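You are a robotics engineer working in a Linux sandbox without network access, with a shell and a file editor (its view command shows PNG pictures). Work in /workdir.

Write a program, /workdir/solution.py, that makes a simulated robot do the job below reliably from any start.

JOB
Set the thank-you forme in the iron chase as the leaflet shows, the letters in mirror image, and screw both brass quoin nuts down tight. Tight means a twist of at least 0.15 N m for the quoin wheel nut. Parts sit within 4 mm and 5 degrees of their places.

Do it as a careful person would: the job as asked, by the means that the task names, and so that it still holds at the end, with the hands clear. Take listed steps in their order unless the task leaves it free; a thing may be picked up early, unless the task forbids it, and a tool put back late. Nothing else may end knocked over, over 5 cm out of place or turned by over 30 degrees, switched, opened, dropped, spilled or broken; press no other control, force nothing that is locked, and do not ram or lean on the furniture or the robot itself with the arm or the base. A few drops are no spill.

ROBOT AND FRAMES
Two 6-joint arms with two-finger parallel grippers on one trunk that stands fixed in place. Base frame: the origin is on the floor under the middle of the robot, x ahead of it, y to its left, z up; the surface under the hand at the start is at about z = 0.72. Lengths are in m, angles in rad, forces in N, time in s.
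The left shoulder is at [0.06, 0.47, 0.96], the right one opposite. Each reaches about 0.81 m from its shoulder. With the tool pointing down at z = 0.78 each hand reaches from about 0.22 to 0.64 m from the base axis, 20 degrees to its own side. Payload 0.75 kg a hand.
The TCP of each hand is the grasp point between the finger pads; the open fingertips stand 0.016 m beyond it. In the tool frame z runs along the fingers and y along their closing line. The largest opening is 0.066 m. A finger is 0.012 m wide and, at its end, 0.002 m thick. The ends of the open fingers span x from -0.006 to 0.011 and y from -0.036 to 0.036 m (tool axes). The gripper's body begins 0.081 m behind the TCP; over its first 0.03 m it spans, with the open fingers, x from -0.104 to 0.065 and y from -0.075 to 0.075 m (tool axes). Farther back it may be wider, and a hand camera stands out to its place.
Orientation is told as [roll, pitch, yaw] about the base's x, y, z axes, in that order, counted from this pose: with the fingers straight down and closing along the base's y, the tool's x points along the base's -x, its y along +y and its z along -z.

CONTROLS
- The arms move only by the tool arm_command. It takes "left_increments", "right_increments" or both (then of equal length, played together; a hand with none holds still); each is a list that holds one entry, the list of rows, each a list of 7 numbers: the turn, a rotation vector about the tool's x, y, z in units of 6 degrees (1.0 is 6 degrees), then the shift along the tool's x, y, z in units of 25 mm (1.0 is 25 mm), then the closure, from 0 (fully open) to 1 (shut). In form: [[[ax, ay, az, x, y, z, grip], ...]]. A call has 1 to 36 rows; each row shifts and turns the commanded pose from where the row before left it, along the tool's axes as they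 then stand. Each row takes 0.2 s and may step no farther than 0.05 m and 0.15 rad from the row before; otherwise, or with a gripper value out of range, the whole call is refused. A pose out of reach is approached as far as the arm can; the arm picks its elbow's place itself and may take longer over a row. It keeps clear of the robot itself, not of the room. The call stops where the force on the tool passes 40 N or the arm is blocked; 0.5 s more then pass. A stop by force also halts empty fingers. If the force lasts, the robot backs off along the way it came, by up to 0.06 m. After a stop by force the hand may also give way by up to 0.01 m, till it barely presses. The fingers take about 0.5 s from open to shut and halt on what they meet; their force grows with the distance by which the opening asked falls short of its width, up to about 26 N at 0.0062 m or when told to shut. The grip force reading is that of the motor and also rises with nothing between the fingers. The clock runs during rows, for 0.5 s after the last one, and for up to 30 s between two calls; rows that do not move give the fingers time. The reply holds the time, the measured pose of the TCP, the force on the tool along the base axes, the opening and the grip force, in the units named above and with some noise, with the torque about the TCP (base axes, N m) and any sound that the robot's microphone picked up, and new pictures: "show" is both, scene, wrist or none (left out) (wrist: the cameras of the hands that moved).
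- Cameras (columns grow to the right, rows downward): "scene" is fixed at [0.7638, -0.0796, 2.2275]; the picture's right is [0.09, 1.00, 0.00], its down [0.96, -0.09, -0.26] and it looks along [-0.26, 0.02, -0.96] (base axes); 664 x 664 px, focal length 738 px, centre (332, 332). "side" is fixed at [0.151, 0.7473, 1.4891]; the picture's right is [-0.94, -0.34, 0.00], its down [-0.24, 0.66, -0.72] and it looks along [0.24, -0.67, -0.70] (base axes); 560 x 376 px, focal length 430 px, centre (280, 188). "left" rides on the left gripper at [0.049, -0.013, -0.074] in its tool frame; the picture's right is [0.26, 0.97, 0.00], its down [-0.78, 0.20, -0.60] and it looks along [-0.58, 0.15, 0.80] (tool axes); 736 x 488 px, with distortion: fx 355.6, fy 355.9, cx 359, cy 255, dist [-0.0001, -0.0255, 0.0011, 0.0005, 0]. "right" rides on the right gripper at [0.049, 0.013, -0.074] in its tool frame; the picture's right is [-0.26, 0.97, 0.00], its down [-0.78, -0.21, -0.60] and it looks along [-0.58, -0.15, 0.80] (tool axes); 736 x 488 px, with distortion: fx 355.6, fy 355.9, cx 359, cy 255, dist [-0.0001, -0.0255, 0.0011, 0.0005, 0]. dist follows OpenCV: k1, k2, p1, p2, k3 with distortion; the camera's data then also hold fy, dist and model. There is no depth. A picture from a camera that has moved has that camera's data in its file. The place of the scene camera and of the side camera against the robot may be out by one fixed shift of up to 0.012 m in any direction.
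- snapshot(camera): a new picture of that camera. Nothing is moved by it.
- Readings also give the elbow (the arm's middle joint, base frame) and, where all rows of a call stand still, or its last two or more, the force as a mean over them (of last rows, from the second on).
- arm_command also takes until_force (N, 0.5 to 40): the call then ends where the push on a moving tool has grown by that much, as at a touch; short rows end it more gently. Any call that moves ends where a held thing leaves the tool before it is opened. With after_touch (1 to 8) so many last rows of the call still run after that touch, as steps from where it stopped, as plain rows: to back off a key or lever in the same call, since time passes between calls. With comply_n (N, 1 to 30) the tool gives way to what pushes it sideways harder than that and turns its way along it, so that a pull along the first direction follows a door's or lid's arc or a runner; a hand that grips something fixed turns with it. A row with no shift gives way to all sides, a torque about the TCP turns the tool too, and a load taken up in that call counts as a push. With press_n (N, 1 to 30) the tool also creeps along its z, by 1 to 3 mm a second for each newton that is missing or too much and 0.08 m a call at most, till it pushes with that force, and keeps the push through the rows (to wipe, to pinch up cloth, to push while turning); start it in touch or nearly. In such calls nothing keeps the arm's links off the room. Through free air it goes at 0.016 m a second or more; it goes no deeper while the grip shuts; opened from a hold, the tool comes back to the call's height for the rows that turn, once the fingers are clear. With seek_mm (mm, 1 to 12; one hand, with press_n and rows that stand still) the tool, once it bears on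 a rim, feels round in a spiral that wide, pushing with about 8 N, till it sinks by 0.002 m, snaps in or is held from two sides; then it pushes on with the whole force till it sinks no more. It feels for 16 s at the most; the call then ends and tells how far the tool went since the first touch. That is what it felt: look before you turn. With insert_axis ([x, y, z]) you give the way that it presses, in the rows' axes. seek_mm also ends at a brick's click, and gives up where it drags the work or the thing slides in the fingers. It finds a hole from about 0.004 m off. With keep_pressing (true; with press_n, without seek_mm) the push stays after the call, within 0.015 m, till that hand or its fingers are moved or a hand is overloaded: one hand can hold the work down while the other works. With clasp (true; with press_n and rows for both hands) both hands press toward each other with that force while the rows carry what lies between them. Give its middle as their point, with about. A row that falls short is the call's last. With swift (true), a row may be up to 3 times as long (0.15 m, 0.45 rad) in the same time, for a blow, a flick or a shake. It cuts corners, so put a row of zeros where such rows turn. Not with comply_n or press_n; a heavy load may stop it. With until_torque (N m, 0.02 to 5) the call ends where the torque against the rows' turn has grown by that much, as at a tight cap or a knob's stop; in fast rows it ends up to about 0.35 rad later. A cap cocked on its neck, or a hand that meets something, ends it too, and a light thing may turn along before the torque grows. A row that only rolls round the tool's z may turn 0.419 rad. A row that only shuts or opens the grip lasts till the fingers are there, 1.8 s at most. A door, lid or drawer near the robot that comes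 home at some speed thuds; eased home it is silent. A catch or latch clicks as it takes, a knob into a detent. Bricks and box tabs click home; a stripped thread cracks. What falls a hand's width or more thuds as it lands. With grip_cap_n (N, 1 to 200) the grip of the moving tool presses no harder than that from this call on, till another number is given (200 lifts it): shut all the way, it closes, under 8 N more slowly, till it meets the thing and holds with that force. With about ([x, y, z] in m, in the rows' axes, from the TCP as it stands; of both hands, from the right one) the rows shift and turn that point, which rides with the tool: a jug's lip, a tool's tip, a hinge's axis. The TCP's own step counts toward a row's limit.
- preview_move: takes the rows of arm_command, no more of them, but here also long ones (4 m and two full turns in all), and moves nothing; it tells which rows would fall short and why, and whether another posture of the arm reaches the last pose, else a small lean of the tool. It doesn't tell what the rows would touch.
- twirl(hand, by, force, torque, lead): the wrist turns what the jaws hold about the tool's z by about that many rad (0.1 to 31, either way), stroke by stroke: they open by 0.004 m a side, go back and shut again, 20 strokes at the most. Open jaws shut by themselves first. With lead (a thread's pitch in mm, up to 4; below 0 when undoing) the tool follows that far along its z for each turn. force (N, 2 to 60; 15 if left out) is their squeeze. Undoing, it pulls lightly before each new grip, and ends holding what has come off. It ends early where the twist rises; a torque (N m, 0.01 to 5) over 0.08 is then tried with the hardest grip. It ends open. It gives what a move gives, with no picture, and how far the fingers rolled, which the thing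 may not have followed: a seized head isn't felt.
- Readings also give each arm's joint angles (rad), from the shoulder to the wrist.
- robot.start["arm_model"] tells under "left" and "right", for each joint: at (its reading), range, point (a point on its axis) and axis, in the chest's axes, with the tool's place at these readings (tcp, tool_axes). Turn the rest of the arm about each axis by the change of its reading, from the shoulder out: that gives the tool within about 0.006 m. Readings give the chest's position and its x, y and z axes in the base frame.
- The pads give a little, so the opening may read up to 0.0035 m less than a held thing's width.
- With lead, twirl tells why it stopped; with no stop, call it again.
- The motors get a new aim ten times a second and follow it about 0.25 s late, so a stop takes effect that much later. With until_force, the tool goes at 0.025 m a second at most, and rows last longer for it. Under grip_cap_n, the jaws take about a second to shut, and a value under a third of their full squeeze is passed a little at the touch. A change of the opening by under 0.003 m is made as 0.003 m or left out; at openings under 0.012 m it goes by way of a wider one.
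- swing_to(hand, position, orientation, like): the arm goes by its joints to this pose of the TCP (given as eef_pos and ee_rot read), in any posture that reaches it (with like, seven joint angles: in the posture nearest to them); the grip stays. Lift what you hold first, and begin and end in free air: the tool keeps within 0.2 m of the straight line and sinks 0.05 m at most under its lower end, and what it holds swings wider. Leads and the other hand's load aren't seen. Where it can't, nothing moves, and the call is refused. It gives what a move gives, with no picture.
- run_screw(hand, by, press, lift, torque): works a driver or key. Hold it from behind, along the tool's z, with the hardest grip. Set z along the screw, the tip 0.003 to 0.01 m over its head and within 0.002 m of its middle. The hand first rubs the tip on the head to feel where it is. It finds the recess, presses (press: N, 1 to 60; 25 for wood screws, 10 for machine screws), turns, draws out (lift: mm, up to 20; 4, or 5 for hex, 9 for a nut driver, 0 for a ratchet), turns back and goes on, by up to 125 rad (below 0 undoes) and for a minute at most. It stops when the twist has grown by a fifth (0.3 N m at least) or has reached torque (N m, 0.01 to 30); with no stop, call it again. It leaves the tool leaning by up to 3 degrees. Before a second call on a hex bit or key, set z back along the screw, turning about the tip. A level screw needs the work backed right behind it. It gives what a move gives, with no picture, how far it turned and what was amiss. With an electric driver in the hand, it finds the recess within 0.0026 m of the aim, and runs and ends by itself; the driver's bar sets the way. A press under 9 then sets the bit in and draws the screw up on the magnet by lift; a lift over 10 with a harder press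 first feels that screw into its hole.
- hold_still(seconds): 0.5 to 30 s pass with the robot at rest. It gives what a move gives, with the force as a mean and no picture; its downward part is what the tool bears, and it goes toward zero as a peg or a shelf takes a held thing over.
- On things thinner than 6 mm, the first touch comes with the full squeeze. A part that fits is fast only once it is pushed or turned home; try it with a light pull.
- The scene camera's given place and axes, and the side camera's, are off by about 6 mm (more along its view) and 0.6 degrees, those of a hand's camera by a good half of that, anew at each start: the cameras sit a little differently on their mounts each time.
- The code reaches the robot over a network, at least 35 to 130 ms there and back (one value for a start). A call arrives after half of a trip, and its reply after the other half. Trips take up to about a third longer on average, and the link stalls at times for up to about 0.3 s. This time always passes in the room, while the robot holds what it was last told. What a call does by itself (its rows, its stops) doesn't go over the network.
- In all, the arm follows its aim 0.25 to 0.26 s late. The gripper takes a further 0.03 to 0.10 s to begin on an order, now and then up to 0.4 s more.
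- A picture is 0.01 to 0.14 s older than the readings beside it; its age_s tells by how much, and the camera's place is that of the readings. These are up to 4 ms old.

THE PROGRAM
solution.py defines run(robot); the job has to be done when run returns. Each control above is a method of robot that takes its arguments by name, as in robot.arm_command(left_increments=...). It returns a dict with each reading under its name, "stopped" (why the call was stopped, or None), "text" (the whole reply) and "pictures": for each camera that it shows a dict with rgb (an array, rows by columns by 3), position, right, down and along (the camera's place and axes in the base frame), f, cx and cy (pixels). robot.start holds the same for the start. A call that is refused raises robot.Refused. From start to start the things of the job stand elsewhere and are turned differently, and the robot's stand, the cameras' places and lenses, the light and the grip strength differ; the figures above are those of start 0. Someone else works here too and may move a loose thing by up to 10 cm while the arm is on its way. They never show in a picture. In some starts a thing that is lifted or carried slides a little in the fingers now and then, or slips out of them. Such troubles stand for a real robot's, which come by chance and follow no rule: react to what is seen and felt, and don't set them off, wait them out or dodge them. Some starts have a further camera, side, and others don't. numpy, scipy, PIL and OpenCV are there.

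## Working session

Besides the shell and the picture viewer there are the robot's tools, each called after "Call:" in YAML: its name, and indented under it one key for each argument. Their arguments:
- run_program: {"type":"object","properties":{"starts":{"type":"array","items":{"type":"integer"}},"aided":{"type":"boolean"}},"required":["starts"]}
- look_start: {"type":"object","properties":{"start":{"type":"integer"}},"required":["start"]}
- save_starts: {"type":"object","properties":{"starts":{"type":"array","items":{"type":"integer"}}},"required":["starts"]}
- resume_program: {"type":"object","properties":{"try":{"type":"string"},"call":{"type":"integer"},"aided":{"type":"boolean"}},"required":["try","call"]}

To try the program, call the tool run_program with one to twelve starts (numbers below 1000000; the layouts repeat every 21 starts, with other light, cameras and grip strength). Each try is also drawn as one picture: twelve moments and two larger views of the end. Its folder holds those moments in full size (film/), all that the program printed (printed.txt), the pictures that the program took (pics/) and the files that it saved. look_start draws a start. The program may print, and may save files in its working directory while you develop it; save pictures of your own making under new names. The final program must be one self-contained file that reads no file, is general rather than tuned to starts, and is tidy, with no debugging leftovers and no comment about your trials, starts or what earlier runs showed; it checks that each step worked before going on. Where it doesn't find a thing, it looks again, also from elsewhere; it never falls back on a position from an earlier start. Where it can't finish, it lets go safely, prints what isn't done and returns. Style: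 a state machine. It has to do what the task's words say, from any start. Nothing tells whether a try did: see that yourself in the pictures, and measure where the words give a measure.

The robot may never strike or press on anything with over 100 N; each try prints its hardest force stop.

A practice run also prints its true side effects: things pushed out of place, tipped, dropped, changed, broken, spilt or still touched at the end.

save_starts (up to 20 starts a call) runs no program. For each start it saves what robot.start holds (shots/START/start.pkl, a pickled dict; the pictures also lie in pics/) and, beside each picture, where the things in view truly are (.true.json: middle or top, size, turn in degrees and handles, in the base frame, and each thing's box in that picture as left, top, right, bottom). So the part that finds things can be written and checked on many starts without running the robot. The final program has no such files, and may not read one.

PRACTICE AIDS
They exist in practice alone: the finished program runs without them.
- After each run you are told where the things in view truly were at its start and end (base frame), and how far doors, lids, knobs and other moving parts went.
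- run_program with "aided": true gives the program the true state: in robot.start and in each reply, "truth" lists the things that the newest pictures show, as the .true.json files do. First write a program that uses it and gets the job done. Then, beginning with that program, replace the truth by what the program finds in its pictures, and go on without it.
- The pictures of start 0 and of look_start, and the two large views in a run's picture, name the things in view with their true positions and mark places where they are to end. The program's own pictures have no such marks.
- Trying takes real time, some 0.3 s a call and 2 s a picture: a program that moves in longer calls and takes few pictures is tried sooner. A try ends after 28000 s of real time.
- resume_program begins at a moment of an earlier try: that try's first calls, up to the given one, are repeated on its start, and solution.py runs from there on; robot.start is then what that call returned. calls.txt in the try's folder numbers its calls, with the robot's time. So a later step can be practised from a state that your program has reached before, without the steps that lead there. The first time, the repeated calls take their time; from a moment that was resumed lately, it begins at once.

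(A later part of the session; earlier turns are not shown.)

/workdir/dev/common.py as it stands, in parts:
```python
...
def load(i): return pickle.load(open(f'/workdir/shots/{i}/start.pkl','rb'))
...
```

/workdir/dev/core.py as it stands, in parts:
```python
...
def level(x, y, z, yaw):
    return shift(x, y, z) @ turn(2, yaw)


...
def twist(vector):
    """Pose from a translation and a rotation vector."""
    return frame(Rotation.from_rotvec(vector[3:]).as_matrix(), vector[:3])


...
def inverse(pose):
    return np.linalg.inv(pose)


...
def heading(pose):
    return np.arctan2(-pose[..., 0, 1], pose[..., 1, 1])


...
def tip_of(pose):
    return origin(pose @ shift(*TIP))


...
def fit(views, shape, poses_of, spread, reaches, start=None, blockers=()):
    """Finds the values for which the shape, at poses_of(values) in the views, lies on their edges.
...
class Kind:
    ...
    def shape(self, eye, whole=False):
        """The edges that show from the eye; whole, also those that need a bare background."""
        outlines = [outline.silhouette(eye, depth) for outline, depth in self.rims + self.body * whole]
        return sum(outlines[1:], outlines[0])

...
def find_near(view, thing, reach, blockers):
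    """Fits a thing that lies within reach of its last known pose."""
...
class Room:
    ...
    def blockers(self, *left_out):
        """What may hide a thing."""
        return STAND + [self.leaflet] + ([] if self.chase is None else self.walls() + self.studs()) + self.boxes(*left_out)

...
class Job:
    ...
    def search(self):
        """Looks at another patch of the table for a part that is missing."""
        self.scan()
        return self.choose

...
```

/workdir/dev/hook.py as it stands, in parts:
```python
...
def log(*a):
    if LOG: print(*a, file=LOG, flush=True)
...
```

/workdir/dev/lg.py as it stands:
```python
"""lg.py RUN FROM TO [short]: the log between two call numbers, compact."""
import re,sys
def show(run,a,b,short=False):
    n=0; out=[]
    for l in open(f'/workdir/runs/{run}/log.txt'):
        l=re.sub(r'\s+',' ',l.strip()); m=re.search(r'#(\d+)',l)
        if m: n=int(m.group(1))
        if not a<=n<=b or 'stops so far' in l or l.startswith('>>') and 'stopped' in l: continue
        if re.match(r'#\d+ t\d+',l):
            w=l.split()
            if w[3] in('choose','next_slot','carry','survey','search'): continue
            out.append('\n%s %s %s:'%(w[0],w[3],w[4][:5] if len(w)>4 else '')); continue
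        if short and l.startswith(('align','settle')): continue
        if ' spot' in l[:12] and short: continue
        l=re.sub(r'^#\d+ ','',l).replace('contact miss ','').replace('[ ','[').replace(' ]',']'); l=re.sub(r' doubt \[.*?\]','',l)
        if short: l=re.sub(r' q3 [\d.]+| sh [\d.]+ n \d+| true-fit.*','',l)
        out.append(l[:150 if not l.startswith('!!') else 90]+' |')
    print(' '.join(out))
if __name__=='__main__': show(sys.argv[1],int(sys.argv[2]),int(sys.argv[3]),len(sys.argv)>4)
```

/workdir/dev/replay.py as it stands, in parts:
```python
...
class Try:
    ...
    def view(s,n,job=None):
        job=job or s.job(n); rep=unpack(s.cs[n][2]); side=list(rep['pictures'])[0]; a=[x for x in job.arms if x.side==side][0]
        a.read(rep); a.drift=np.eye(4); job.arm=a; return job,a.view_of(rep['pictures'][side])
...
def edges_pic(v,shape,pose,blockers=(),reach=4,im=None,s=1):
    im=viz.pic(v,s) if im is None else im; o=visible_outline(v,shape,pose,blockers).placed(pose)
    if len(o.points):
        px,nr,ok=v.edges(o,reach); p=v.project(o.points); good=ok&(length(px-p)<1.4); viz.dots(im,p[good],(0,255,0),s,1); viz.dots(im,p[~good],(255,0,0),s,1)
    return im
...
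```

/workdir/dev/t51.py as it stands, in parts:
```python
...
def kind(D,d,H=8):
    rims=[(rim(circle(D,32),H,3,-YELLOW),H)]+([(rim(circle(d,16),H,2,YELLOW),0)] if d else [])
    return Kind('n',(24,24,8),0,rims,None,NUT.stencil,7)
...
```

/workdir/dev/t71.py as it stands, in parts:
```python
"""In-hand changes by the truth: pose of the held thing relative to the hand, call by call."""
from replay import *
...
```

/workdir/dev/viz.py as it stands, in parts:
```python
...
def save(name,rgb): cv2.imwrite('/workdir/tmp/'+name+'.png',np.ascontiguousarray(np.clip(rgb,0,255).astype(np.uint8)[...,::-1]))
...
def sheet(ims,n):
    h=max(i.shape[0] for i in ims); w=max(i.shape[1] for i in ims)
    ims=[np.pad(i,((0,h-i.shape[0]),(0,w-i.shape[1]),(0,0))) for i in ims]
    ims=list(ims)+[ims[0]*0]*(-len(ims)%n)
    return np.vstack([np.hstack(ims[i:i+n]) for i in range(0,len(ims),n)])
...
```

View /workdir/tmp/a.png

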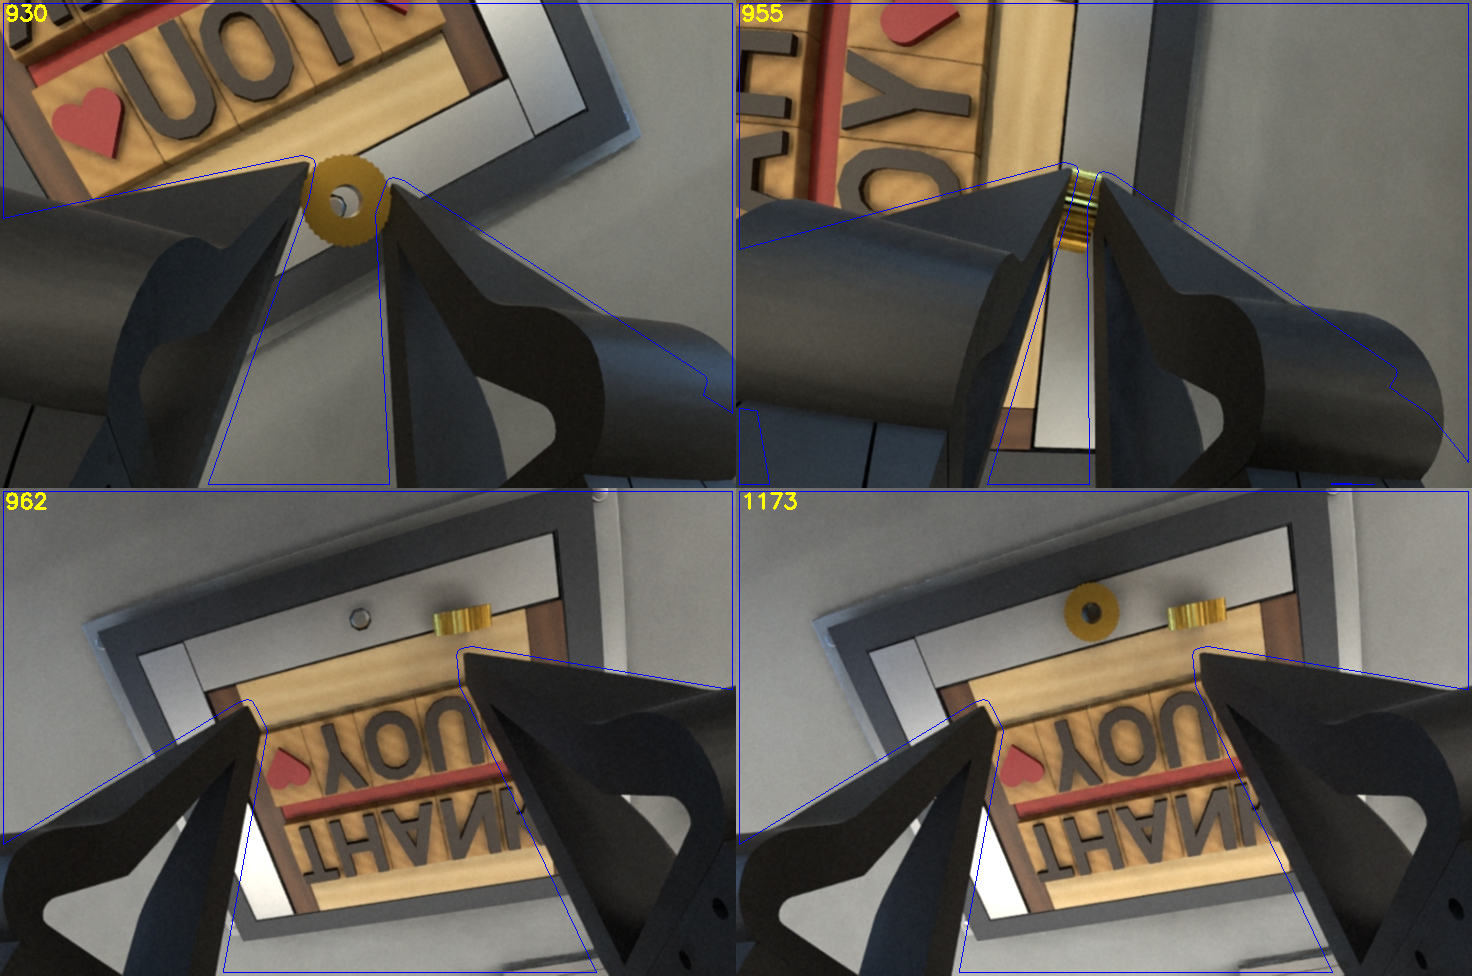

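```bash
cd /workdir/runs; ls | tr '\n' ' '; echo; for f in 01[3-9]*/log.txt 02*/log.txt; do grep -H '^!!' $f | grep -v 'to do' | sed 's/\/log.txt:!!//' | cut -c1-110; done | awk '{k=$1; if(k!=p){printf "\n%s:", k; p=k}; $1=""; printf "%s;", $0}' | sed 's/stopped after row//g; s/the held thing/HELD/g' | cut -c1-900
```

```text
002_start0 003_start0 004_start0 004_start1 005_start0 005_start2 005_start5 007_start0 007_start10 007_start12 007_start19 007_start3 007_start8 008_start0 008_start10 008_start19 009_start0 009_start10 010_start0 010_start10 011_start10 012_start10 013_start0 013_start10 014_start0 015_start0 016_start0 016_start1 016_start10 016_start12 016_start19 016_start3 016_start5 016_start7 017_start0 017_start1 017_start10 017_start11 017_start12 017_start13 017_start19 017_start2 017_start4 017_start6 017_start8 017_start9 018_start0 018_start1 018_start12 018_start14 018_start15 018_start16 018_start17 018_start3 018_start4 018_start5 018_start7 018_start8 019_start3 020_start4 021_start4 022_start3 023_start10 023_start11 023_start13 023_start16 023_start17 023_start18 023_start19 023_start2 023_start25 023_start35 023_start6 023_start9 

016_start0: #139 start_nut: the nut does not take the thread; #234 screw: stopped in row 16 (right hand): the force on the tool passed its limit at 45 N (the rea; #398 screw: stopped in row 14 (right hand): the force on the tool passed its limit at 40 N (the rea;
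016_start1: #73 grasp: the part does not show under the hand; #138 start_nut: the nut does not take the thread; #150 start_nut: the nut does not take the thread; #162 start_nut: the nut does not take the thread; #495 screw: the nut does not go down;
016_start10: #79 carry: stopped in row 9 (right hand): HELD left the tool; the commanded pose is now; #81 recover: the quoin is not where it was; #110 grasp: no way to take it; #115 grasp: no way to take it; #120 grasp: no way to take it; #125 grasp: no way to take it;
016_start12: #280 screw: stopped in row 12 (left hand): the force on the tool passed its limit at 43 N (the rea; #292 screw: stopped in row 13 (left hand): the force on the tool passed its limit at 54 N (the rea; #303 screw: stopped in row 28 (left hand): HELD left the tool; the commanded pose is now; #314 screw: stopped in row 28 (left hand): HELD left the tool; the commanded pose is now;
016_start19: #87 seat_quoin: the quoin does not go over its stud; #111 seat_quoin: the quoin does not go over its stud; #390 screw: stopped in row 21 (right hand): HELD left the tool; the commanded pose is no; #426 screw: stopped in row 21 (right hand): HELD left the tool; the commanded pose is no; #436 screw: stopped in row 20 (right hand): HELD left the tool; the commanded pose is no; #461 screw: stopped in row 20 (right hand): HELD left the tool; the commanded pose is no;
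016_start3: #277 screw: stopped in row 21 (left hand): HELD left the tool; the commanded pose is now; #318 screw: stopped in row 13 (left hand): HELD left the tool; the commanded pose is now; #354 screw: stopped in row 30 (left hand): HELD left the tool; the commanded pose is now; #363 screw: stopped in row 16 (left hand): HELD left the tool; the commanded pose is now;
016_start5: #84 stage: something lies on the spot; #90 stage: something lies on the spot; #312 screw: stopped in row 16 (left hand): HELD left the tool; the commanded pose is now; #322 screw: stopped in row 31 (left hand): HELD left the tool; the commanded pose is now; #340 screw: stopped in row 18 (left hand): the force on the tool passed its limit at 54 N (the read; #348 screw: stopped in row 18 (left hand): the force on the tool passed its limit at 57 N (the read;
016_start7: #90 seat_quoin: the quoin does not go over its stud; #134 seat_quoin: the quoin does not go over its stud; #489 screw: the nut does not go down; #507 screw: stopped in row 25 (right hand): HELD left the tool; the commanded pose is now; #525 screw: stopped in row 25 (right hand): HELD left the tool; the commanded pose is now; #543 screw: stopped in row 29 (right hand): HELD left the tool; the commanded pose is now;
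017_start0: #178 start_nut: the nut does not take the thread; #197 start_nut: the nut does not come down on its stud; #198 recover: stopped in row 5 (left hand): HELD left the tool; the commanded pose is now; #200 recover: the nut is not where it was; #216 carry: stopped in row 13 (left hand): HELD left the tool; the commanded pose is now; #218 recover: the nut is not where it was; #250 start_nut: the nut does not take the thread;
017_start1: #185 start_nut: the nut does not come down on its stud; #188 carry: stopped in row 4 (left hand): the force on the tool passed its limit at 40 N (the readi; #189 recover: stopped in row 4 (left hand): the force on the tool passed its limit at 40 N (the rea; #191 recover: the nut is not where it was; #229 start_nut: the nut does not come down on its stud; #241 start_nut: the nut does not take the thread; #265 start_nut: the nut does not take the thread;
017_start10: #96 grasp: the part does not show under the hand; #346 grasp: the part does not show under the hand; #355 grasp: the part does not show under the hand; #369 grasp: the part does not show under the hand; #378 grasp: the part does not show under the hand; #675 grasp: the part does not show under the hand; #685 grasp: the part does not show under the hand; #699 grasp: the part does not show under the hand; #708 grasp: the part does not show under the hand; #1736 screw: the nut does not go down; #2547 screw: the nut does not go down; #2564 screw: stopped in row 5 (right hand): HELD left the tool; the commanded pose is no; #2756 screw: stopped in row 5 (right hand): HELD left the tool; the commanded pose is no; #2791 screw: stopped in row 5 (right hand): HELD left the tool; the commanded pose is no; #2890 screw: stopped in row 5 (right hand): HELD left the tool; the commanded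 pos
017_start11: #165 grasp: the part does not show under the hand; #1080 start_nut: the nut does not take the thread; #1725 screw: the nut does not go down; #2349 screw: the nut does not go down;
017_start13: #388 grasp: the part does not show under the hand; #439 grasp: the part does not show under the hand; #616 grasp: the part does not show under the hand; #625 grasp: the part does not show under the hand; #641 grasp: the part does not show under the hand; #650 grasp: the part does not show under the hand; #807 grasp: the part does not show under the hand; #816 grasp: the part does not show under the hand; #832 grasp: the part does not show under the hand; #849 carry: stopped in row 9 (right hand): HELD left the tool; the commanded pose is now; #851 recover: the narrow furniture is not where it was;
017_start19: #762 screw: the nut does not go down; #1422 screw: the nut does not go down; #2069 screw: the nut does not go down; #2718 screw: the nut does not go down; #3345 screw: the nut does not go down; #3971 screw: the nut does not go down; #4616 screw: the nut does not go down;
017_start2: #201 set_down: the part does not get down to the bed; #602 set_down: the part does not get down to the bed; #610 set_down: the part does not get down to the bed; #813 grasp: stopped in row 6 (right hand): HELD left the tool; the commanded pose is now; #815 recover: the wide furniture is not where it was; #1007 start_nut: the nut does not take the thread; #1022 start_nut: the nut does not take the thread; #1724 screw: the nut does not go down; #2500 screw: the nut does not go down; #3151 screw: the nut does not go down; #3866 screw: the nut does not go down; #4579 screw: the nut does not go down;
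017_start4: #841 grasp: no way to take it; #847 grasp: no way to take it; #853 grasp: no way to take it; #859 grasp: no way to take it; #865 grasp: no way to take it; #871 grasp: no way to take it; #877 grasp: no way to take it;
017_start6: #660 grasp: the part does not show under the hand; #833 grasp: the part does not show under the hand; #964 start_nut: stopped in row 5 (left hand): HELD left the tool; the commanded pose is n; #966 recover: the nut is not where it was; #992 start_nut: the nut does not take the thread; #1011 start_nut: the nut does not take the thread; #1032 start_nut: the nut does not take the thread; #1044 start_nut: the nut does not take the thread; #1090 start_nut: the nut does not take the thread;
017_start8: #125 grasp: the part does not show under the hand; #711 inspect: the heart is not where it was; #744 inspect: the heart is not where it was; #979 inspect: the heart is not where it was; #1200 inspect: the heart is not where it was; #1538 grasp: no way to take it; #1547 inspect: the heart is not where it was; #1775 inspect: the heart is not where it was;
017_start9: #107 grasp: the part does not show under the hand; #1441 screw: the nut does not go down; #2045 screw: the nut does not go down; #2672 screw: the nut does not go down; #3263 screw: the nut does not go down; #3882 screw: the nut does not go down; #4485 screw: the nut does not go down; #5093 screw: the nut does not go down;
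018_start0: #109 carry: stopped in row 13 (right hand): HELD left the tool; the commanded pose is now; #111 recover: the narrow furniture is not where it was; #123 grasp: the part does not show under the hand;
018_start1: #105 grasp: the part does not show under the hand;
018_start12: #205 grasp: the part does not show under the hand; #214 inspect: the K is not where it was;
018_start14: #792 set_down: stopped in row 1 (right hand): the force on the tool passed its limit at 40 N (the; #794 recover: the narrow furniture is not where it was; #911 grasp: stopped in row 2 (right hand): the force on the tool passed its limit at 40 N (the rea; #926 grasp: the quoin is not where it was; #944 grasp: stopped in row 5 (right hand): HELD left the tool; the commanded pose is now; #946 recover: the quoin is not where it was; #1011 grasp: the nut is not where it was; #1036 start_nut: stopped in row 20 (left hand): HELD left the tool; the commanded pose i; #1038 recover: the nut is not where it was;
018_start16: #145 nudge: the narrow furniture is not where it was; #159 grasp: the fingers do not get down beside the part; #169 grasp: stopped in row 23 (right hand): the force on the tool passed its limit at 58 N (the re; #181 grasp: the fingers do not get down beside the part; #193 grasp: the fingers do not get down beside the part; #205 grasp: the fingers do not get down beside the part; #217 grasp: the fingers do not get down beside the part; #229 grasp: the fingers do not get down beside the part; #241 grasp: the fingers do not get down beside the part;
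018_start17: #381 grasp: no way to take it; #387 grasp: no way to take it; #398 grasp: no way to take it; #404 grasp: no way to take it; #410 grasp: no way to take it; #416 grasp: no way to take it; #422 grasp: no way to take it; #428 grasp: no way to take it; #434 grasp: no way to take it;
018_start3: #604 grasp: the part does not show under the hand; #617 grasp: the part does not show under the hand; #641 inspect: the Y is not where it was; #831 inspect: the Y is not where it was; #1012 inspect: the Y is not where it was; #1193 inspect: the Y is not where it was; #1388 inspect: the Y is not where it was; #1566 inspect: the Y is not where it was; #1753 inspect: the Y is not where it was;
018_start4: #834 grasp: the quoin is not where it was; #876 grasp: the quoin is not where it was; #894 grasp: the quoin is not where it was; #909 grasp: the quoin is not where it was; #918 grasp: no way to take it; #924 grasp: no way to take it; #930 grasp: no way to take it; #936 grasp: no way to take it; #942 grasp: no way to take it; #948 grasp: no way to take it;
018_start5: #192 stage: something lies on the spot; #199 stage: something lies on the spot; #756 grasp: the part does not show under the hand;
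018_start8: #663 grasp: the part does not show under the hand; #683 stage: something lies on the spot;
023_start11: #216 nudge: the wide furniture is not where it was; #895 start_nut: the part has turned in the fingers;
023_start13: #376 grasp: the part does not show under the hand; #758 grasp: stopped in row 6 (right hand): HELD left the tool; the commanded pose is now; #760 recover: the narrow furniture is not where it was; #886 carry: stopped in row 16 (right hand): HELD left the tool; the commanded pose is no; #888 recover: the quoin is not where it was; #936 sink_quoin: the quoin does not go in beside the forme; #981 start_nut: stopped in row 5 (left hand): the force on the tool passed its limit at 40 N (the;
023_start17: #827 grasp: the part has turned in the fingers;
023_start18: #1103 start_nut: stopped in row 5 (right hand): the force on the tool passed its limit at 40 N (th;
023_start19: #105 grasp: the part does not show under the hand; #831 set_down: the part has turned in the fingers;
023_start2: #847 carry: stopped in row 12 (right hand): HELD left the tool; the commanded pose is now; #849 recover: the quoin is not where it was; #886 grasp: the part does not show under the hand; #895 grasp: the part does not show under the hand; #915 stage: something lies on the spot; #922 stage: something lies on the spot; #929 stage: something lies on the spot; #936 stage: stopped in row 2 (right hand): the force on the tool passed its limit at 41 N (the read; #943 stage: stopped in row 1 (right hand): the force on the tool passed its limit at 40 N (the read; #950 stage: stopped in row 2 (right hand): the force on the tool passed its limit at 41 N (the read; #956 stage: stopped in row 11 (right hand): the force on the tool passed its limit at 40 N (the rea; #963 stage: stopped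 in row 2 (right hand): the force on the tool passed its limit at 46 N (the read; #969 stage: stopped in ro
023_start35: #902 grasp: the nut is not where it was; #955 start_nut: the nut is not where it was; #1164 start_nut: stopped in row 16 (left hand): HELD left the tool; the commanded pose i; #1166 recover: the nut is not where it was;
023_start9: #331 nudge: the A is not where it was;
```

```bash
cd /workdir/runs; python3 - <<'E'
import re,glob
for f in sorted(glob.glob('01[678]*/log.txt')+glob.glob('023*/log.txt')):
    out=[];st='';
    for l in open(f):
        m=re.match(r'#(\d+) t\d+ cpu\d+ (\w+) ?(.*)',l)
        if m: st=m.group(2)+':'+m.group(3)[:5]
        m=re.search(r'#(\d+) in hand sh ([\d.]+) n (\d+) \[(.*?)\]',l)
        if m:
            v=[float(x) for x in m.group(4).split()]
            if (abs(v[2])>2.4 or abs(v[4])>4 or abs(v[0])>3.5) and float(m.group(2))>0.5: out.append('%s %s x%.0f z%.1f p%.0f'%(m.group(1),st,v[0],v[2],v[4]))
        if 'left the tool' in l and l.startswith('!!') and 'screw' not in l: out.append('OUT '+l.split()[1]+' '+st)
    if out: print(f[:-8],'; '.join(out[:9]))
E
```

```text
016_start1 166 start_nut:nut x0 z-0.1 p7
016_start10 OUT #79 carry:quoin
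016_start7 85 seat_quoin:quoin x2 z-2.8 p1; 131 seat_quoin:quoin x2 z-2.9 p1; 138 stage:quoin x-1 z3.8 p1; 154 seat_quoin:quoin x2 z-2.8 p1
017_start0 OUT #198 recover:nut; OUT #216 carry:nut
017_start10 292 grasp:A x-1 z2.5 p-0; 294 grasp:A x-1 z2.5 p-0; 392 grasp:H x-2 z4.4 p-0; 394 grasp:H x-2 z4.5 p-0; 722 grasp:Y x-1 z3.1 p0; 724 grasp:Y x-1 z3.1 p0
017_start11 109 grasp:narro x-1 z2.5 p-0; 126 grasp:narro x0 z3.2 p-2; 699 grasp:wide  x-1 z1.7 p-4; 702 set_down:wide  x-1 z1.6 p-9
017_start12 375 grasp:nut x1 z-2.8 p-1; 377 grasp:nut x1 z-2.9 p-1
017_start13 663 grasp:Y x-0 z2.5 p1; 665 grasp:Y x-0 z2.7 p1; 777 set_down:wide  x-1 z1.6 p-11; 846 grasp:narro x-1 z4.0 p-4; 848 grasp:narro x-1 z4.2 p-5; OUT #849 carry:narro; 867 grasp:narro x-1 z4.1 p-5; 869 grasp:narro x-1 z4.2 p-5
017_start2 198 set_down:K x1 z2.8 p-3; 301 set_down:A x0 z4.5 p1; 615 stage:O x2 z2.6 p1; OUT #813 grasp:wide ; 1012 start_nut:nut x1 z1.9 p4
017_start6 128 grasp:narro x-2 z4.7 p-2; 133 set_down:narro x-1 z4.4 p3; 212 grasp:K x-1 z2.5 p0; 293 grasp:A x-1 z2.5 p0; 418 grasp:T x-1 z2.5 p1; 420 grasp:T x-1 z2.6 p1; 516 grasp:heart x-1 z2.5 p0; 518 grasp:heart x-1 z2.5 p0; 521 set_down:heart x1 z3.0 p3
017_start8 360 grasp:H x-1 z4.3 p11; 362 grasp:H x-1 z4.3 p11; 433 stage:T x0 z3.0 p1; 543 set_down:heart x0 z3.4 p-1; 586 set_down:U x2 z7.1 p2
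017_start9 142 grasp:narro x-1 z4.5 p-2; 147 set_down:narro x-2 z4.1 p-1; 437 grasp:T x-1 z2.9 p1; 439 grasp:T x-1 z3.0 p0; 659 grasp:Y x-1 z2.7 p1; 661 grasp:Y x-1 z3.0 p1
018_start0 OUT #109 carry:narro; 469 set_down:T x-0 z-2.5 p1
018_start12 109 grasp:narro x2 z-2.6 p-1
018_start14 292 stage:A x-0 z-2.5 p-0; 407 grasp:T x-0 z-2.7 p0; 514 set_down:heart x-0 z-3.8 p2; 788 set_down:narro x2 z-2.7 p-1; 843 grasp:narro x2 z-3.2 p-3; 943 grasp:quoin x3 z-4.4 p1; OUT #944 grasp:quoin; 964 grasp:quoin x4 z0.8 p0; OUT #1036 start_nut:nut
018_start15 116 grasp:narro x1 z-2.7 p-2; 723 stage:Y x0 z-3.6 p-4
018_start17 115 grasp:narro x2 z-3.3 p-2
018_start3 128 grasp:narro x1 z-4.1 p-3
018_start5 204 stage:wide  x-1 z6.5 p28; 362 set_down:A x0 z-4.3 p1; 812 grasp:narro x2 z-2.7 p-2; 864 seat_quoin:quoin x-0 z-3.2 p0; 869 sink_quoin:quoin x0 z0.3 p-5
018_start7 160 set_down:wide  x2 z5.7 p-1; 202 set_down:K x-0 z-3.8 p-0; 285 stage:A x-0 z-2.9 p-0; 710 grasp:wide  x0 z-0.3 p-4; 750 grasp:narro x2 z-2.9 p-3
018_start8 323 grasp:H x1 z-2.7 p-1; 390 stage:T x-0 z-2.5 p1; 676 grasp:heart x8 z0.5 p0; 678 grasp:heart x-0 z-1.6 p9; 922 start_nut:nut x0 z-3.9 p1
023_start10 352 grasp:H x2 z-4.2 p-0; 646 grasp:Y x2 z-3.3 p0
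023_start11 895 start_nut:nut x7 z-0.4 p12
023_start13 109 grasp:narro x0 z-3.0 p-1; 623 grasp:Y x2 z-2.5 p1; 628 set_down:Y x0 z-2.8 p0; 757 grasp:narro x2 z-4.7 p-4; OUT #758 grasp:narro; 803 grasp:narro x2 z-5.1 p-4; OUT #886 carry:quoin
023_start17 752 grasp:narro x2 z-2.5 p-1; 825 grasp:quoin x-0 z7.3 p1; 827 grasp:quoin x3 z-4.0 p-1
023_start18 115 grasp:narro x1 z-5.8 p-3; 121 set_down:narro x1 z4.7 p3; 250 set_down:N x-0 z-2.6 p1; 294 stage:A x0 z-3.1 p0; 377 set_down:H x0 z-3.6 p-3; 627 stage:Y x-0 z-3.7 p-2; 786 grasp:narro x2 z-4.9 p-4
023_start19 144 set_down:narro x0 z-3.2 p-2; 836 set_down:narro x3 z-4.0 p-7
023_start2 118 set_down:narro x0 z-1.4 p-4; 298 set_down:A x-0 z-4.1 p-3; OUT #847 carry:quoin; 908 grasp:quoin x-2 z15.5 p9
023_start35 391 grasp:T x0 z-2.6 p0; 856 grasp:quoin x6 z0.4 p-0; 1160 start_nut:nut x-0 z-3.0 p-0; OUT #1164 start_nut:nut
023_start6 113 grasp:narro x1 z-3.4 p-2; 118 stage:narro x1 z2.9 p3; 132 grasp:narro x2 z-4.3 p-2; 659 grasp:Y x1 z-3.2 p0; 664 stage:Y x-0 z-3.0 p1
```

```bash
cd /workdir/dev; python lg.py 023_start13 745 810 | cut -c1-900; python lg.py 023_start13 870 890| cut -c1-900; python lg.py 018_start14 930 946| cut -c1-900; python lg.py 023_start2 832 850| cut -c1-900;  python lg.py 023_start35 890 903| cut -c1-900; python lg.py 018_start0 98 112| cut -c1-900
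```

```text
#745 nudge wide: align [-0.1 -0.3 -0.4] | near wide furniture sh 0.55 n 61 moved [-0.4 -2. -0.3 0. 0. 0.2] true-fit [6.4 3.1] z0.5 0.5d | near wide furniture sh 0.88 n 64 moved [-0.4 -0.6 -0.3 0. 0. 0.2] true-fit [2.8 3.1] z0.5 0.4d | 
#747 inspect narro: spot nar:0.89 edge -608 | 
#750 grasp narro: plan awk 2.0 right tilt 0 tip [-53.6 0. 5.] w 16 gap [5.1 6.9] 485.1 -51.7 726.0 2.8d | near narrow furniture sh 0.57 n 29 moved [3.1 -0.8 -0.1 0. -0. -0.4] true-fit [3.2 4.1] z0.1 1.2d | settle 1.0 -> 1.0 in 0 | [0.6 0.5 -0.1] F [-5.1 -0.4 4.1] tq 0.05 op 28.0 q3 2.40 | settle 0.8 -> 0.8 in 0 | in hand sh 1.00 n 40 [2. -0.9 -4.7 -2.1 -3.7 0.6] open 14.8 true-fit [6. 2.1] z8.1 -0.3d | !! #758 grasp: stopped in row 6 (right hand): the held thing left the tool; the commanded  | 
#758 recover narro: !! #760 recover: the narrow furniture is not where it was | 
#760 recover narro: 
#763 review narro: align [0.1 -0.5 0.2] | near narrow furniture sh 1.00 n 60 moved [-1.7 -0.1 -0. -0. 0. -0.4] true-fit [1.9 3.7] z0.4 0.6d | near narrow furniture sh 1.00 n 60 moved [-0.9 -0.1 -0. -0. 0. -0.] true-fit [1.9 3.8] z0.0 0.7d | near wide furniture sh 1.00 n 54 moved [-3.3 0.1 -0. -0. -0. -0.1] true-fit [3. 4.2] z0.9 0.6d | near wide furniture sh 1.00 n 55 moved [0.4 -0.2 -0.1 0. -0. 0.] true-fit [3.2 4.] z0.1 0.6d | near K sh 0.95 n 83 moved [1.5 0.3 -0. -0. -0. 0.4] true-fit [1.6 4.3] z0.3 0.4d | near K sh 0.95 n 83 moved [0.6 0.2 -0. -0. 0. 0.2] true-fit [1.7 4.3] z0.0 0.4d | near N sh 0.95 n 97 moved [0.7 0.1 -0. -0. -0. -0.] true-fit [2. 4.2] z0.1 0.6d | near N sh 0.95 n 97 moved [0.6 -0.1 -0. -0. 0. -0.] true-fit [2. 4.1] z0.0 0.6d | near A sh 0.96 n 73 moved [0.1 0.8 -0. 0. -0. -0.1] true-fit [2.6 4.2] z0.2 0.6d | near A sh 0.96 n 73 moved [0.3 -0.2 -0. 0. -0. 0.] true
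#768 nudge narro: align [-0.3 0.1 0.1] | near narrow furniture sh 1.00 n 60 moved [0. 0.1 -0. 0. 0. 0.] true-fit [1.9 3.6] z0.4 0.6d | push dir -1 gaps [0.8 -0.1] left tilt 6 open 0 stroke 9.8 | settle 1.5 -> 1.5 in 0 | [1.1 -1.4 2.] F [-4. 3.9 1.5] tq -0.01 op 0.0 q3 1.52 | [-3.3 0.7 0.7] F [-11.2 7.9 4.4] tq -0.01 op 0.0 q3 1.49 | [1.6 -0.7 0.8] F [9.3 -7.3 -4.8] tq -0.02 op 0.0 q3 1.52 | 
#777 nudge narro: align [-0.6 -0.3 -0.4] | near narrow furniture sh 0.47 n 8 moved [1.3 0.7 0. 0. -0. -0.] true-fit [1.6 2.9] z0.4 0.7d | near narrow furniture sh 0.47 n 8 moved [0.4 0.7 -0. 0. -0. -0.] true-fit [1.6 2.9] z0.4 0.7d | align [-0.6 0.8 -0.3] | near narrow furniture sh 0.33 n 20 moved [1.3 3.4 -0.1 0. 0. 2.] true-fit [1.5 0.2] z0.5 -1.3d | near narrow furniture sh 0.33 n 20 moved [0.4 3.4 -0.1 0. 0. 2.] true-fit [1.5 0.2] z0.5 -1.3d | align [-0.6 0.4 -0.1] | near narrow furniture sh 0.27 n 16 moved [1.5 3.1 -0.1 -0. -0. 1.5] true-fit [1.4 0.5] z0.5 -0.8d | near narrow furniture sh 0.27 n 16 moved [0.6 3.2 -0.1 -0. -0. 1.6] true-fit [1.3 0.4] z0.5 -0.9d | align [-0.8 -0.5 0.1] | near narrow furniture sh 0.66 n 61 moved [1.3 -0. -0.1 -0. 0. 0.1] true-fit [1.6 3.7] z0.5 0.5d | near narrow furniture sh 0.64 n 61 moved [0.5 -0. -0.1 -0. 0. 0.1] true-fit [1.6 3.7] z0.5 0.5d | spot
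#792 inspect narro: spot nar:0.92 edge -608 | 
#795 grasp narro: plan awk 2.0 right tilt 0 tip [-53.6 0. 5.] w 16 gap [5.1 6.9] 485.1 -51.7 726.0 2.8d | near narrow furniture sh 0.60 n 31 moved [0.7 -0.6 -0.1 0. -0. -0.6] true-fit [3.3 3.5] z0.1 1.0d | settle 1.3 -> 1.3 in 0 | [-0.4 -0.5 0.2] F [-3.6 0.3 4.2] tq -0.02 op 28.0 q3 2.41 | settle 0.7 -> 0.7 in 0 | in hand sh 1.00 n 37 [1.8 -0.9 -5.1 -2.3 -3.9 1.3] open 14.8 true-fit [6.2 1.9] z8.8 -0.2d | in hand sh 1.00 n 38 [0.1 -0.1 -0.5 -0.1 -0.9 0.1] open 14.8 true-fit [6.2 1.4] z9.0 -0.3d | delivery gap [5.1 6.9] 485.1 -51.7 726.0 -0.6d | 
#807 set_down narro: in hand sh 0.95 n 36 [0.1 0. 0.2 -0.1 -0.2 -0.1] open 14.8 true-fit [3.7 2.9] z1.5 0.1d | align [-1. 0.2 -0.5] | settle 2.0 -> 1.6 in 3 |
near quoin sh 1.00 n 106 moved [-2. 0.6 0.4 -0. -0. -0.] true-fit [2.4 3.5] z-0.4 0.7d | 
#870 inspect quoin: spot quo:0.94 edge -608 | 
#873 grasp quoin: plan awk 0.1 right tilt 6 tip [0.4 0. 7.] w 26 gap [0. 0.] 476.1 -66.9 734.5 -0.6d | near quoin sh 0.93 n 112 moved [-1.2 0.1 -0.4 0. 0. -0.] | settle 3.2 -> 1.4 in 1 | [1.2 0.9 2.] F [-3.3 -0.1 2.9] tq 0.04 op 38.0 q3 0.89 | settle 2.5 -> 2.1 in 2 | in hand sh 1.00 n 105 [0.5 0.2 -0.9 0.2 0.4 0.] open 25.4 | in hand sh 0.96 n 102 [0.2 -0.1 -0.4 0.1 -0.6 -0.] open 25.4 | !! #886 carry: stopped in row 16 (right hand): the held thing left the tool; the commanded | 
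#886 recover quoin: !! #888 recover: the quoin is not where it was | 
#888 recover quoin:
spot quo:0.95 | 
#932 inspect quoin: spot quo:1.00 | 
#935 grasp quoin: plan right tilt 38 tip [3.1 0. 9.6] w 26 skew 17 17 staged 439.0 -280.0 720.0 -0.0d | near quoin sh 0.88 n 100 moved [0.1 -1. 0.1 0. -0. -0.1] | settle 2.2 -> 2.2 in 0 | [3.2 -0.2 3.7] F [1.2 -0.1 3.] tq -0.06 op 46.1 q3 0.82 | [0.5 -0.8 0.6] F [8.5 1.5 4.2] tq -0.02 op 45.7 q3 0.82 | settle 1.3 -> 1.3 in 0 | in hand sh 0.65 n 75 [2.9 -0. -4.4 -0.2 1.3 -10.5] open 27.5 | !! #944 grasp: stopped in row 5 (right hand): the held thing left the tool; the commanded  | 
#944 recover quoin: !! #946 recover: the quoin is not where it was | 
#946 recover quoin:
near reglet sh 0.96 n 25 moved [-0.1 0.8 -0. -0. -0. 0.1] true-fit [6.5 0.2] z0.5 0.4d | push dir -0 gaps [2.8 -0.2] NONE | 
#833 inspect quoin: spot quo:0.94 edge -707 | 
#836 grasp quoin: plan awk 0.0 right tilt 0 tip [0. 0. 6.5] w 26 gap [0. 0.] 401.2 -61.9 734.5 89.8d | near quoin sh 1.00 n 121 moved [-0.1 -0.3 0.1 -0. 0. 0.1] true-fit [3.4 0.1] z-0.1 -0.1d | settle 0.9 -> 0.9 in 0 | [-1.7 -0.6 -1.3] F [-7.5 -1.8 4.1] tq -0.05 op 38.0 q3 1.70 | settle 2.2 -> 1.8 in 1 | in hand sh 1.00 n 108 [0.1 -0. 0.1 -0. 0.1 -0.] open 25.7 true-fit [3.4 0.6] z-0.3 -0.1d | in hand sh 0.93 n 100 [-0. 0. 0. 0. -0. -0.] open 25.7 true-fit [4.4 0.7] z-0.8 -0.2d | delivery gap [0. 0.] 401.2 -61.9 735.8 89.8d | !! #847 carry: stopped in row 12 (right hand): the held thing left the tool; the commanded | 
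#847 recover quoin: !! #849 recover: the quoin is not where it was | 
#849 recover quoin:
spot nut:0.94 nut:0.80 E:0.51 edge -702 | 
#893 grasp nut: plan awk 7.3 left tilt 25 tip [-1.9 0. 3.6] w 24 gap [0. 0.] 399.1 -62.4 745.0 159.7d | near nut sh 0.79 n 38 moved [-0.5 -0.4 -0.1 0. -0. -0.] | settle 2.3 -> 2.3 in 0 | [-1.9 1.3 0.8] F [-3.3 1.6 4.] tq -0.05 op 35.8 q3 2.23 | settle 2.5 -> 1.2 in 1 | in hand sh 0.35 n 14 [-0.3 0.1 0. 0. -0. -0.] open 22.5 | !! #902 grasp: the nut is not where it was | 
#902 recover nut:
spot nar:0.93 | 
#99 grasp narro: plan right tilt 19 tip [-25.4 0. 5.] w 16 gap [5. 12.] 492.3 7.7 726.0 0.2d | near narrow furniture sh 0.68 n 64 moved [-1.3 0.2 -0.2 -0. 0. -0.3] true-fit [-6.4 -2.1] z0.2 -0.0d | settle 1.3 -> 1.3 in 0 | [0.3 1.2 -0.5] F [-6. -1.3 4.5] tq -0.03 op 27.9 q3 1.70 | settle 1.4 -> 1.4 in 0 | in hand sh 0.87 n 52 [0. 0.2 -0.2 -0.1 -0.1 0.7] open 15.0 true-fit [-6.5 -1.1] z0.5 -0.7d | in hand sh 0.95 n 57 [0. -0.2 -0.4 -0. -0.3 0.] open 15.0 true-fit [-6.6 -0.9] z0.2 -0.6d | !! #109 carry: stopped in row 13 (right hand): the held thing left the tool; the commanded | 
#109 recover narro: !! #111 recover: the narrow furniture is not where it was | 
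#111 recover narro:
```

```bash
cd /workdir/dev; export OMP_NUM_THREADS=1 OPENBLAS_NUM_THREADS=1; cat > t78.py <<'E'
"""Free fit of the part in the standing look after each grip: hand's z error against posture."""
from replay import *
from core import *
import re,glob
rows=[]
for run in sys.argv[1:]:
    T=Try(run); st=None; first=True
    for l in open(f'/workdir/runs/{run}/log.txt'):
        m=re.match(r'#(\d+) t\d+ cpu\d+ (\w+) ?(.*)',l)
        if m: st=m.group(2); first=True; n0=int(m.group(1))
        m=re.search(r'#(\d+) near',l)
        if m and st=='grasp': nn=int(m.group(1))
        m=re.search(r'#(\d+) in hand',l)
        if m and st=='grasp' and first:
            first=False; n=int(m.group(1))
            j,v0=T.view(nn); thing=j.thing; 
            f0=find_near(v0,thing,7,j.room.blockers(thing))
            j,v=T.view(n); a=j.arm
            tip=level(*tip_of(a.pose),heading(a.pose)); held=inverse(tip)@f0.pose
            f=fit([v],lambda eye:thing.kind.shape(eye,whole=True),lambda x:[tip@twist(x)@held],np.array([3,3,4,.03,.04,.03]),(22,15,10,7,5,4))
            rows.append((run,n,thing.kind.name,a.side,a.joints.copy(),tip_of(a.pose),f.values,f.share,f.doubt,f0.share))
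pickle.dump(rows,open('/workdir/tmp/stand_%s.pkl'%sys.argv[1],'wb'))
E
python t78.py 023_start10 023_start11 023_start13 023_start16 023_start17 023_start18 & python t78.py 023_start19 023_start2 023_start25 023_start35 023_start6 023_start9; wait
cat > t79.py <<'E'
import pickle,numpy as np,glob
np.set_printoptions(precision=1,suppress=True,linewidth=200)
rows=sum((pickle.load(open(f,'rb')) for f in glob.glob('/workdir/tmp/stand_*.pkl')),[])
rows=[r for r in rows if r[7]>0.8]
q=np.array([r[4][2] for r in rows]); v=np.array([r[6]*[1,1,1,57,57,57] for r in rows])
for lo,hi in zip([0.3,0.9,1.2,1.5,1.8,2.0,2.2,2.4],[0.9,1.2,1.5,1.8,2.0,2.2,2.4,3.2]):
    k=(q>=lo)&(q<hi); print(lo,k.sum(),v[k].mean(0),v[k].std(0))
for run in sorted({r[0] for r in rows}):
    for side in('left','right'):
        print(run[9:],side[0],' '.join('%s%.1f:%.1f'%(r[2][:2],r[4][2],r[6][2]) for r in sorted(rows,key=lambda r:r[4][2]) if r[0]==run and r[3]==side))
E
python t79.py
```

```text
0.3 36 [ 0.7  0.1 -0.3  0.3  0.1  0.2] [0.9 1.  1.3 1.4 0.7 1. ]
0.9 46 [ 0.8 -0.1 -1.   0.   0.3 -0.1] [0.8 0.7 1.1 0.5 0.6 0.2]
1.2 32 [ 0.6 -0.1 -0.5 -0.1  0.5 -0.6] [0.9 0.6 1.1 0.4 0.4 3.3]
1.5 48 [ 0.8 -0.  -1.  -0.2 -0.1  0.1] [1.1 1.  1.5 1.  1.  0.4]
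1.8 21 [ 0.5  0.  -0.  -0.2  0.3  0. ] [0.9 0.8 3.6 1.  2.  0.4]
2.0 23 [ 1.6 -0.2 -2.1 -0.6 -0.2  0.2] [1.  0.9 1.7 0.8 0.9 0.3]
2.2 18 [ 0.7 -0.1 -0.7 -0.3 -0.1  0.1] [0.9 0.6 1.1 0.7 0.7 0.3]
2.4 16 [ 1.3 -0.4 -1.6 -0.4 -0.1 -0. ] [1.2 0.8 2.3 0.8 0.6 0.3]
10 l nu0.8:-0.9 A0.8:-2.5 H0.9:-4.2 nu1.0:-2.0 he1.1:0.4 he1.4:-1.9 K1.6:-0.6 T2.0:-1.8
10 r qu0.9:-0.1 Y0.9:-1.0 he0.9:0.0 A1.0:0.6 T1.1:-1.2 U1.2:-0.4 he1.3:-0.9 nu1.4:0.2 wi1.6:-1.0 N1.7:0.2 O1.8:-0.5 re2.0:-5.2 na2.1:-2.4 na2.2:-3.7 wi2.4:-0.7
11 l wi0.7:-0.4 nu1.0:-0.1 he1.2:-0.8 U1.4:-0.4 O1.5:0.3 na1.5:-4.3 he1.5:-0.6 Y1.7:-0.5 T1.8:-0.0 A1.9:-0.1
11 r re0.7:0.3 qu0.8:0.5 qu0.8:0.2 nu1.4:-0.5 wi1.8:-0.8 na1.9:-1.6 na2.3:-2.1
13 l nu0.9:0.1 na1.1:-2.0 he1.5:-0.0 Y1.6:-2.6 he1.9:-1.5 T2.0:-1.5 O2.2:-0.8 U2.3:-0.7
13 r qu0.9:0.4 qu0.9:-1.3 qu0.9:-1.3 nu1.2:1.2 wi1.6:-0.4 re2.1:-2.5 na2.4:-7.0 na2.4:-7.4 wi2.5:-0.8 na2.6:-3.3
16 l Y0.9:-1.6 nu1.3:0.5 he1.5:-0.8 nu1.5:-0.6 H1.6:0.1 T1.9:-1.0 U2.4:-0.0 he2.5:-1.2
16 r wi0.8:-1.3 qu0.8:-0.5 na1.3:-1.3 he1.3:1.1 nu1.4:2.4 qu1.9:0.7 re2.0:-0.5 na2.0:-0.6 wi2.4:-0.4
17 l O0.8:-1.2 T1.4:-0.9 nu1.6:-0.7 H1.6:0.1 he1.7:-0.1 nu2.3:1.0 Y2.6:-1.1
17 r qu0.7:5.2 re0.9:-1.6 he0.9:-1.4 T1.1:-1.6 H1.1:-1.0 U1.3:-1.4 Y1.3:-1.5 qu1.6:-0.9 na1.7:-3.5 wi1.7:-2.0 wi1.8:-1.6 na2.1:-3.4 qu2.3:-0.6
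18 l A0.9:-1.2 he0.9:-1.1 he1.4:-1.1 U2.0:-0.1 Y2.0:-1.4 O2.5:0.0 nu2.5:0.0
18 r qu0.7:0.3 T0.7:0.4 he1.0:-0.7 Y1.0:-0.3 nu1.2:0.5 wi1.6:-1.7 na1.6:-6.5 A1.7:-0.2 qu1.8:0.5 re1.9:-0.9 na2.1:-6.8 wi2.4:0.2
19 l nu0.8:0.5 na0.8:-0.9 U0.9:0.8 Y1.5:-1.2 he1.7:-0.9 he2.1:-1.5 nu2.2:-0.6 H2.3:-1.2
19 r na0.8:-0.3 Y0.9:-1.4 qu0.9:0.2 O0.9:-1.0 T1.1:-1.0 nu1.1:-0.5 re1.1:-0.8 he1.2:-1.3 wi1.5:-0.9 na1.6:-1.1 wi2.2:-0.0 qu2.4:0.2
2 l he0.9:0.5 T1.3:-0.1 he1.4:0.1 Y1.5:0.1 A2.4:-0.2
2 r qu0.7:-0.2 T1.1:-1.2 Y1.1:-1.0 H1.1:0.2 A1.2:-0.5 he1.5:-0.8 wi1.6:-0.6 na1.7:-1.5 qu1.7:0.3 U1.7:-0.2 qu1.9:15.6 na2.1:-2.3 re2.2:-0.8 wi2.5:-0.7
25 l Y0.9:-0.4 he0.9:-0.3 he1.3:-0.1 nu1.6:1.0 A2.3:-0.2 H2.4:-0.2
25 r U0.6:-0.1 he1.0:-0.6 O1.2:-0.1 nu1.2:0.4 A1.4:0.0 Y1.5:-0.1 H1.6:-0.3 qu1.7:0.4 T1.7:-0.5 re1.8:-5.2 wi2.0:-0.9 na2.0:-2.5 na2.0:-2.4 re2.3:-4.2 wi2.3:-0.5 qu2.5:0.2
35 l T0.8:-2.8 he1.2:-1.8 he1.6:-0.9 O1.7:1.3 U1.8:-1.3 nu1.9:-0.8 nu2.1:-0.4 A2.2:-1.2 H2.3:-0.9
35 r Y0.8:-1.2 N0.9:-0.1 H1.1:-1.2 T1.2:-1.7 he1.5:-1.1 qu1.5:0.1 na1.5:-2.3 A1.7:-0.6 qu1.8:0.6 na2.1:-4.6 wi2.3:-0.5 re2.3:-0.8 wi2.5:-1.6
6 l U0.9:-2.2 he1.2:-2.1 K1.3:-1.5 T1.3:-0.9 Y1.5:-3.3 na1.5:-4.4 H1.9:-1.6 nu2.0:-1.3 he2.1:-2.2 U2.2:-1.1 A2.6:-2.1
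6 r na0.7:-0.6 re0.8:0.1 nu0.9:-0.3 O1.0:-0.8 he1.0:-1.3 qu1.1:0.1 Y1.1:-1.2 T1.2:-0.5 A1.4:-0.4 qu1.5:0.1 wi1.7:-0.8 wi1.9:-0.7 na2.0:-3.9
9 l he0.8:-0.4 na1.0:-5.1 Y1.3:-0.2 H1.4:0.8 nu1.6:0.9 he2.0:0.1 U2.3:-0.1 nu2.3:0.6
9 r qu0.8:0.3 Y1.0:-2.1 T1.1:-2.6 qu1.1:0.5 na1.2:-2.3 nu1.2:-0.3 he1.2:-2.6 H1.6:-0.8 re1.7:-1.3 wi1.8:-0.4 wi2.0:-0.4
```

```bash
cd /workdir/dev; export OMP_NUM_THREADS=1 OPENBLAS_NUM_THREADS=1; cat > t80.py <<'E'
from replay import *
from core import *
ims=[]
for arg in sys.argv[1:]:
    run,nn,n=arg.split(':'); nn=int(nn); n=int(n); T=Try(run)
    while not T.cs[nn][2].get('pictures'): nn+=1
    j,v0=T.view(nn); thing=j.thing; f0=find_near(v0,thing,7,j.room.blockers(thing))
    ims.append(edges_pic(v0,thing.kind.shape,f0.pose))
    j,v=T.view(n); ims.append(edges_pic(v,thing.kind.shape,f0.pose))
viz.save('a',viz.sheet(ims,2))
E
python t80.py 023_start13:751:757 023_start18:108:115
```

```text
(no output)
```

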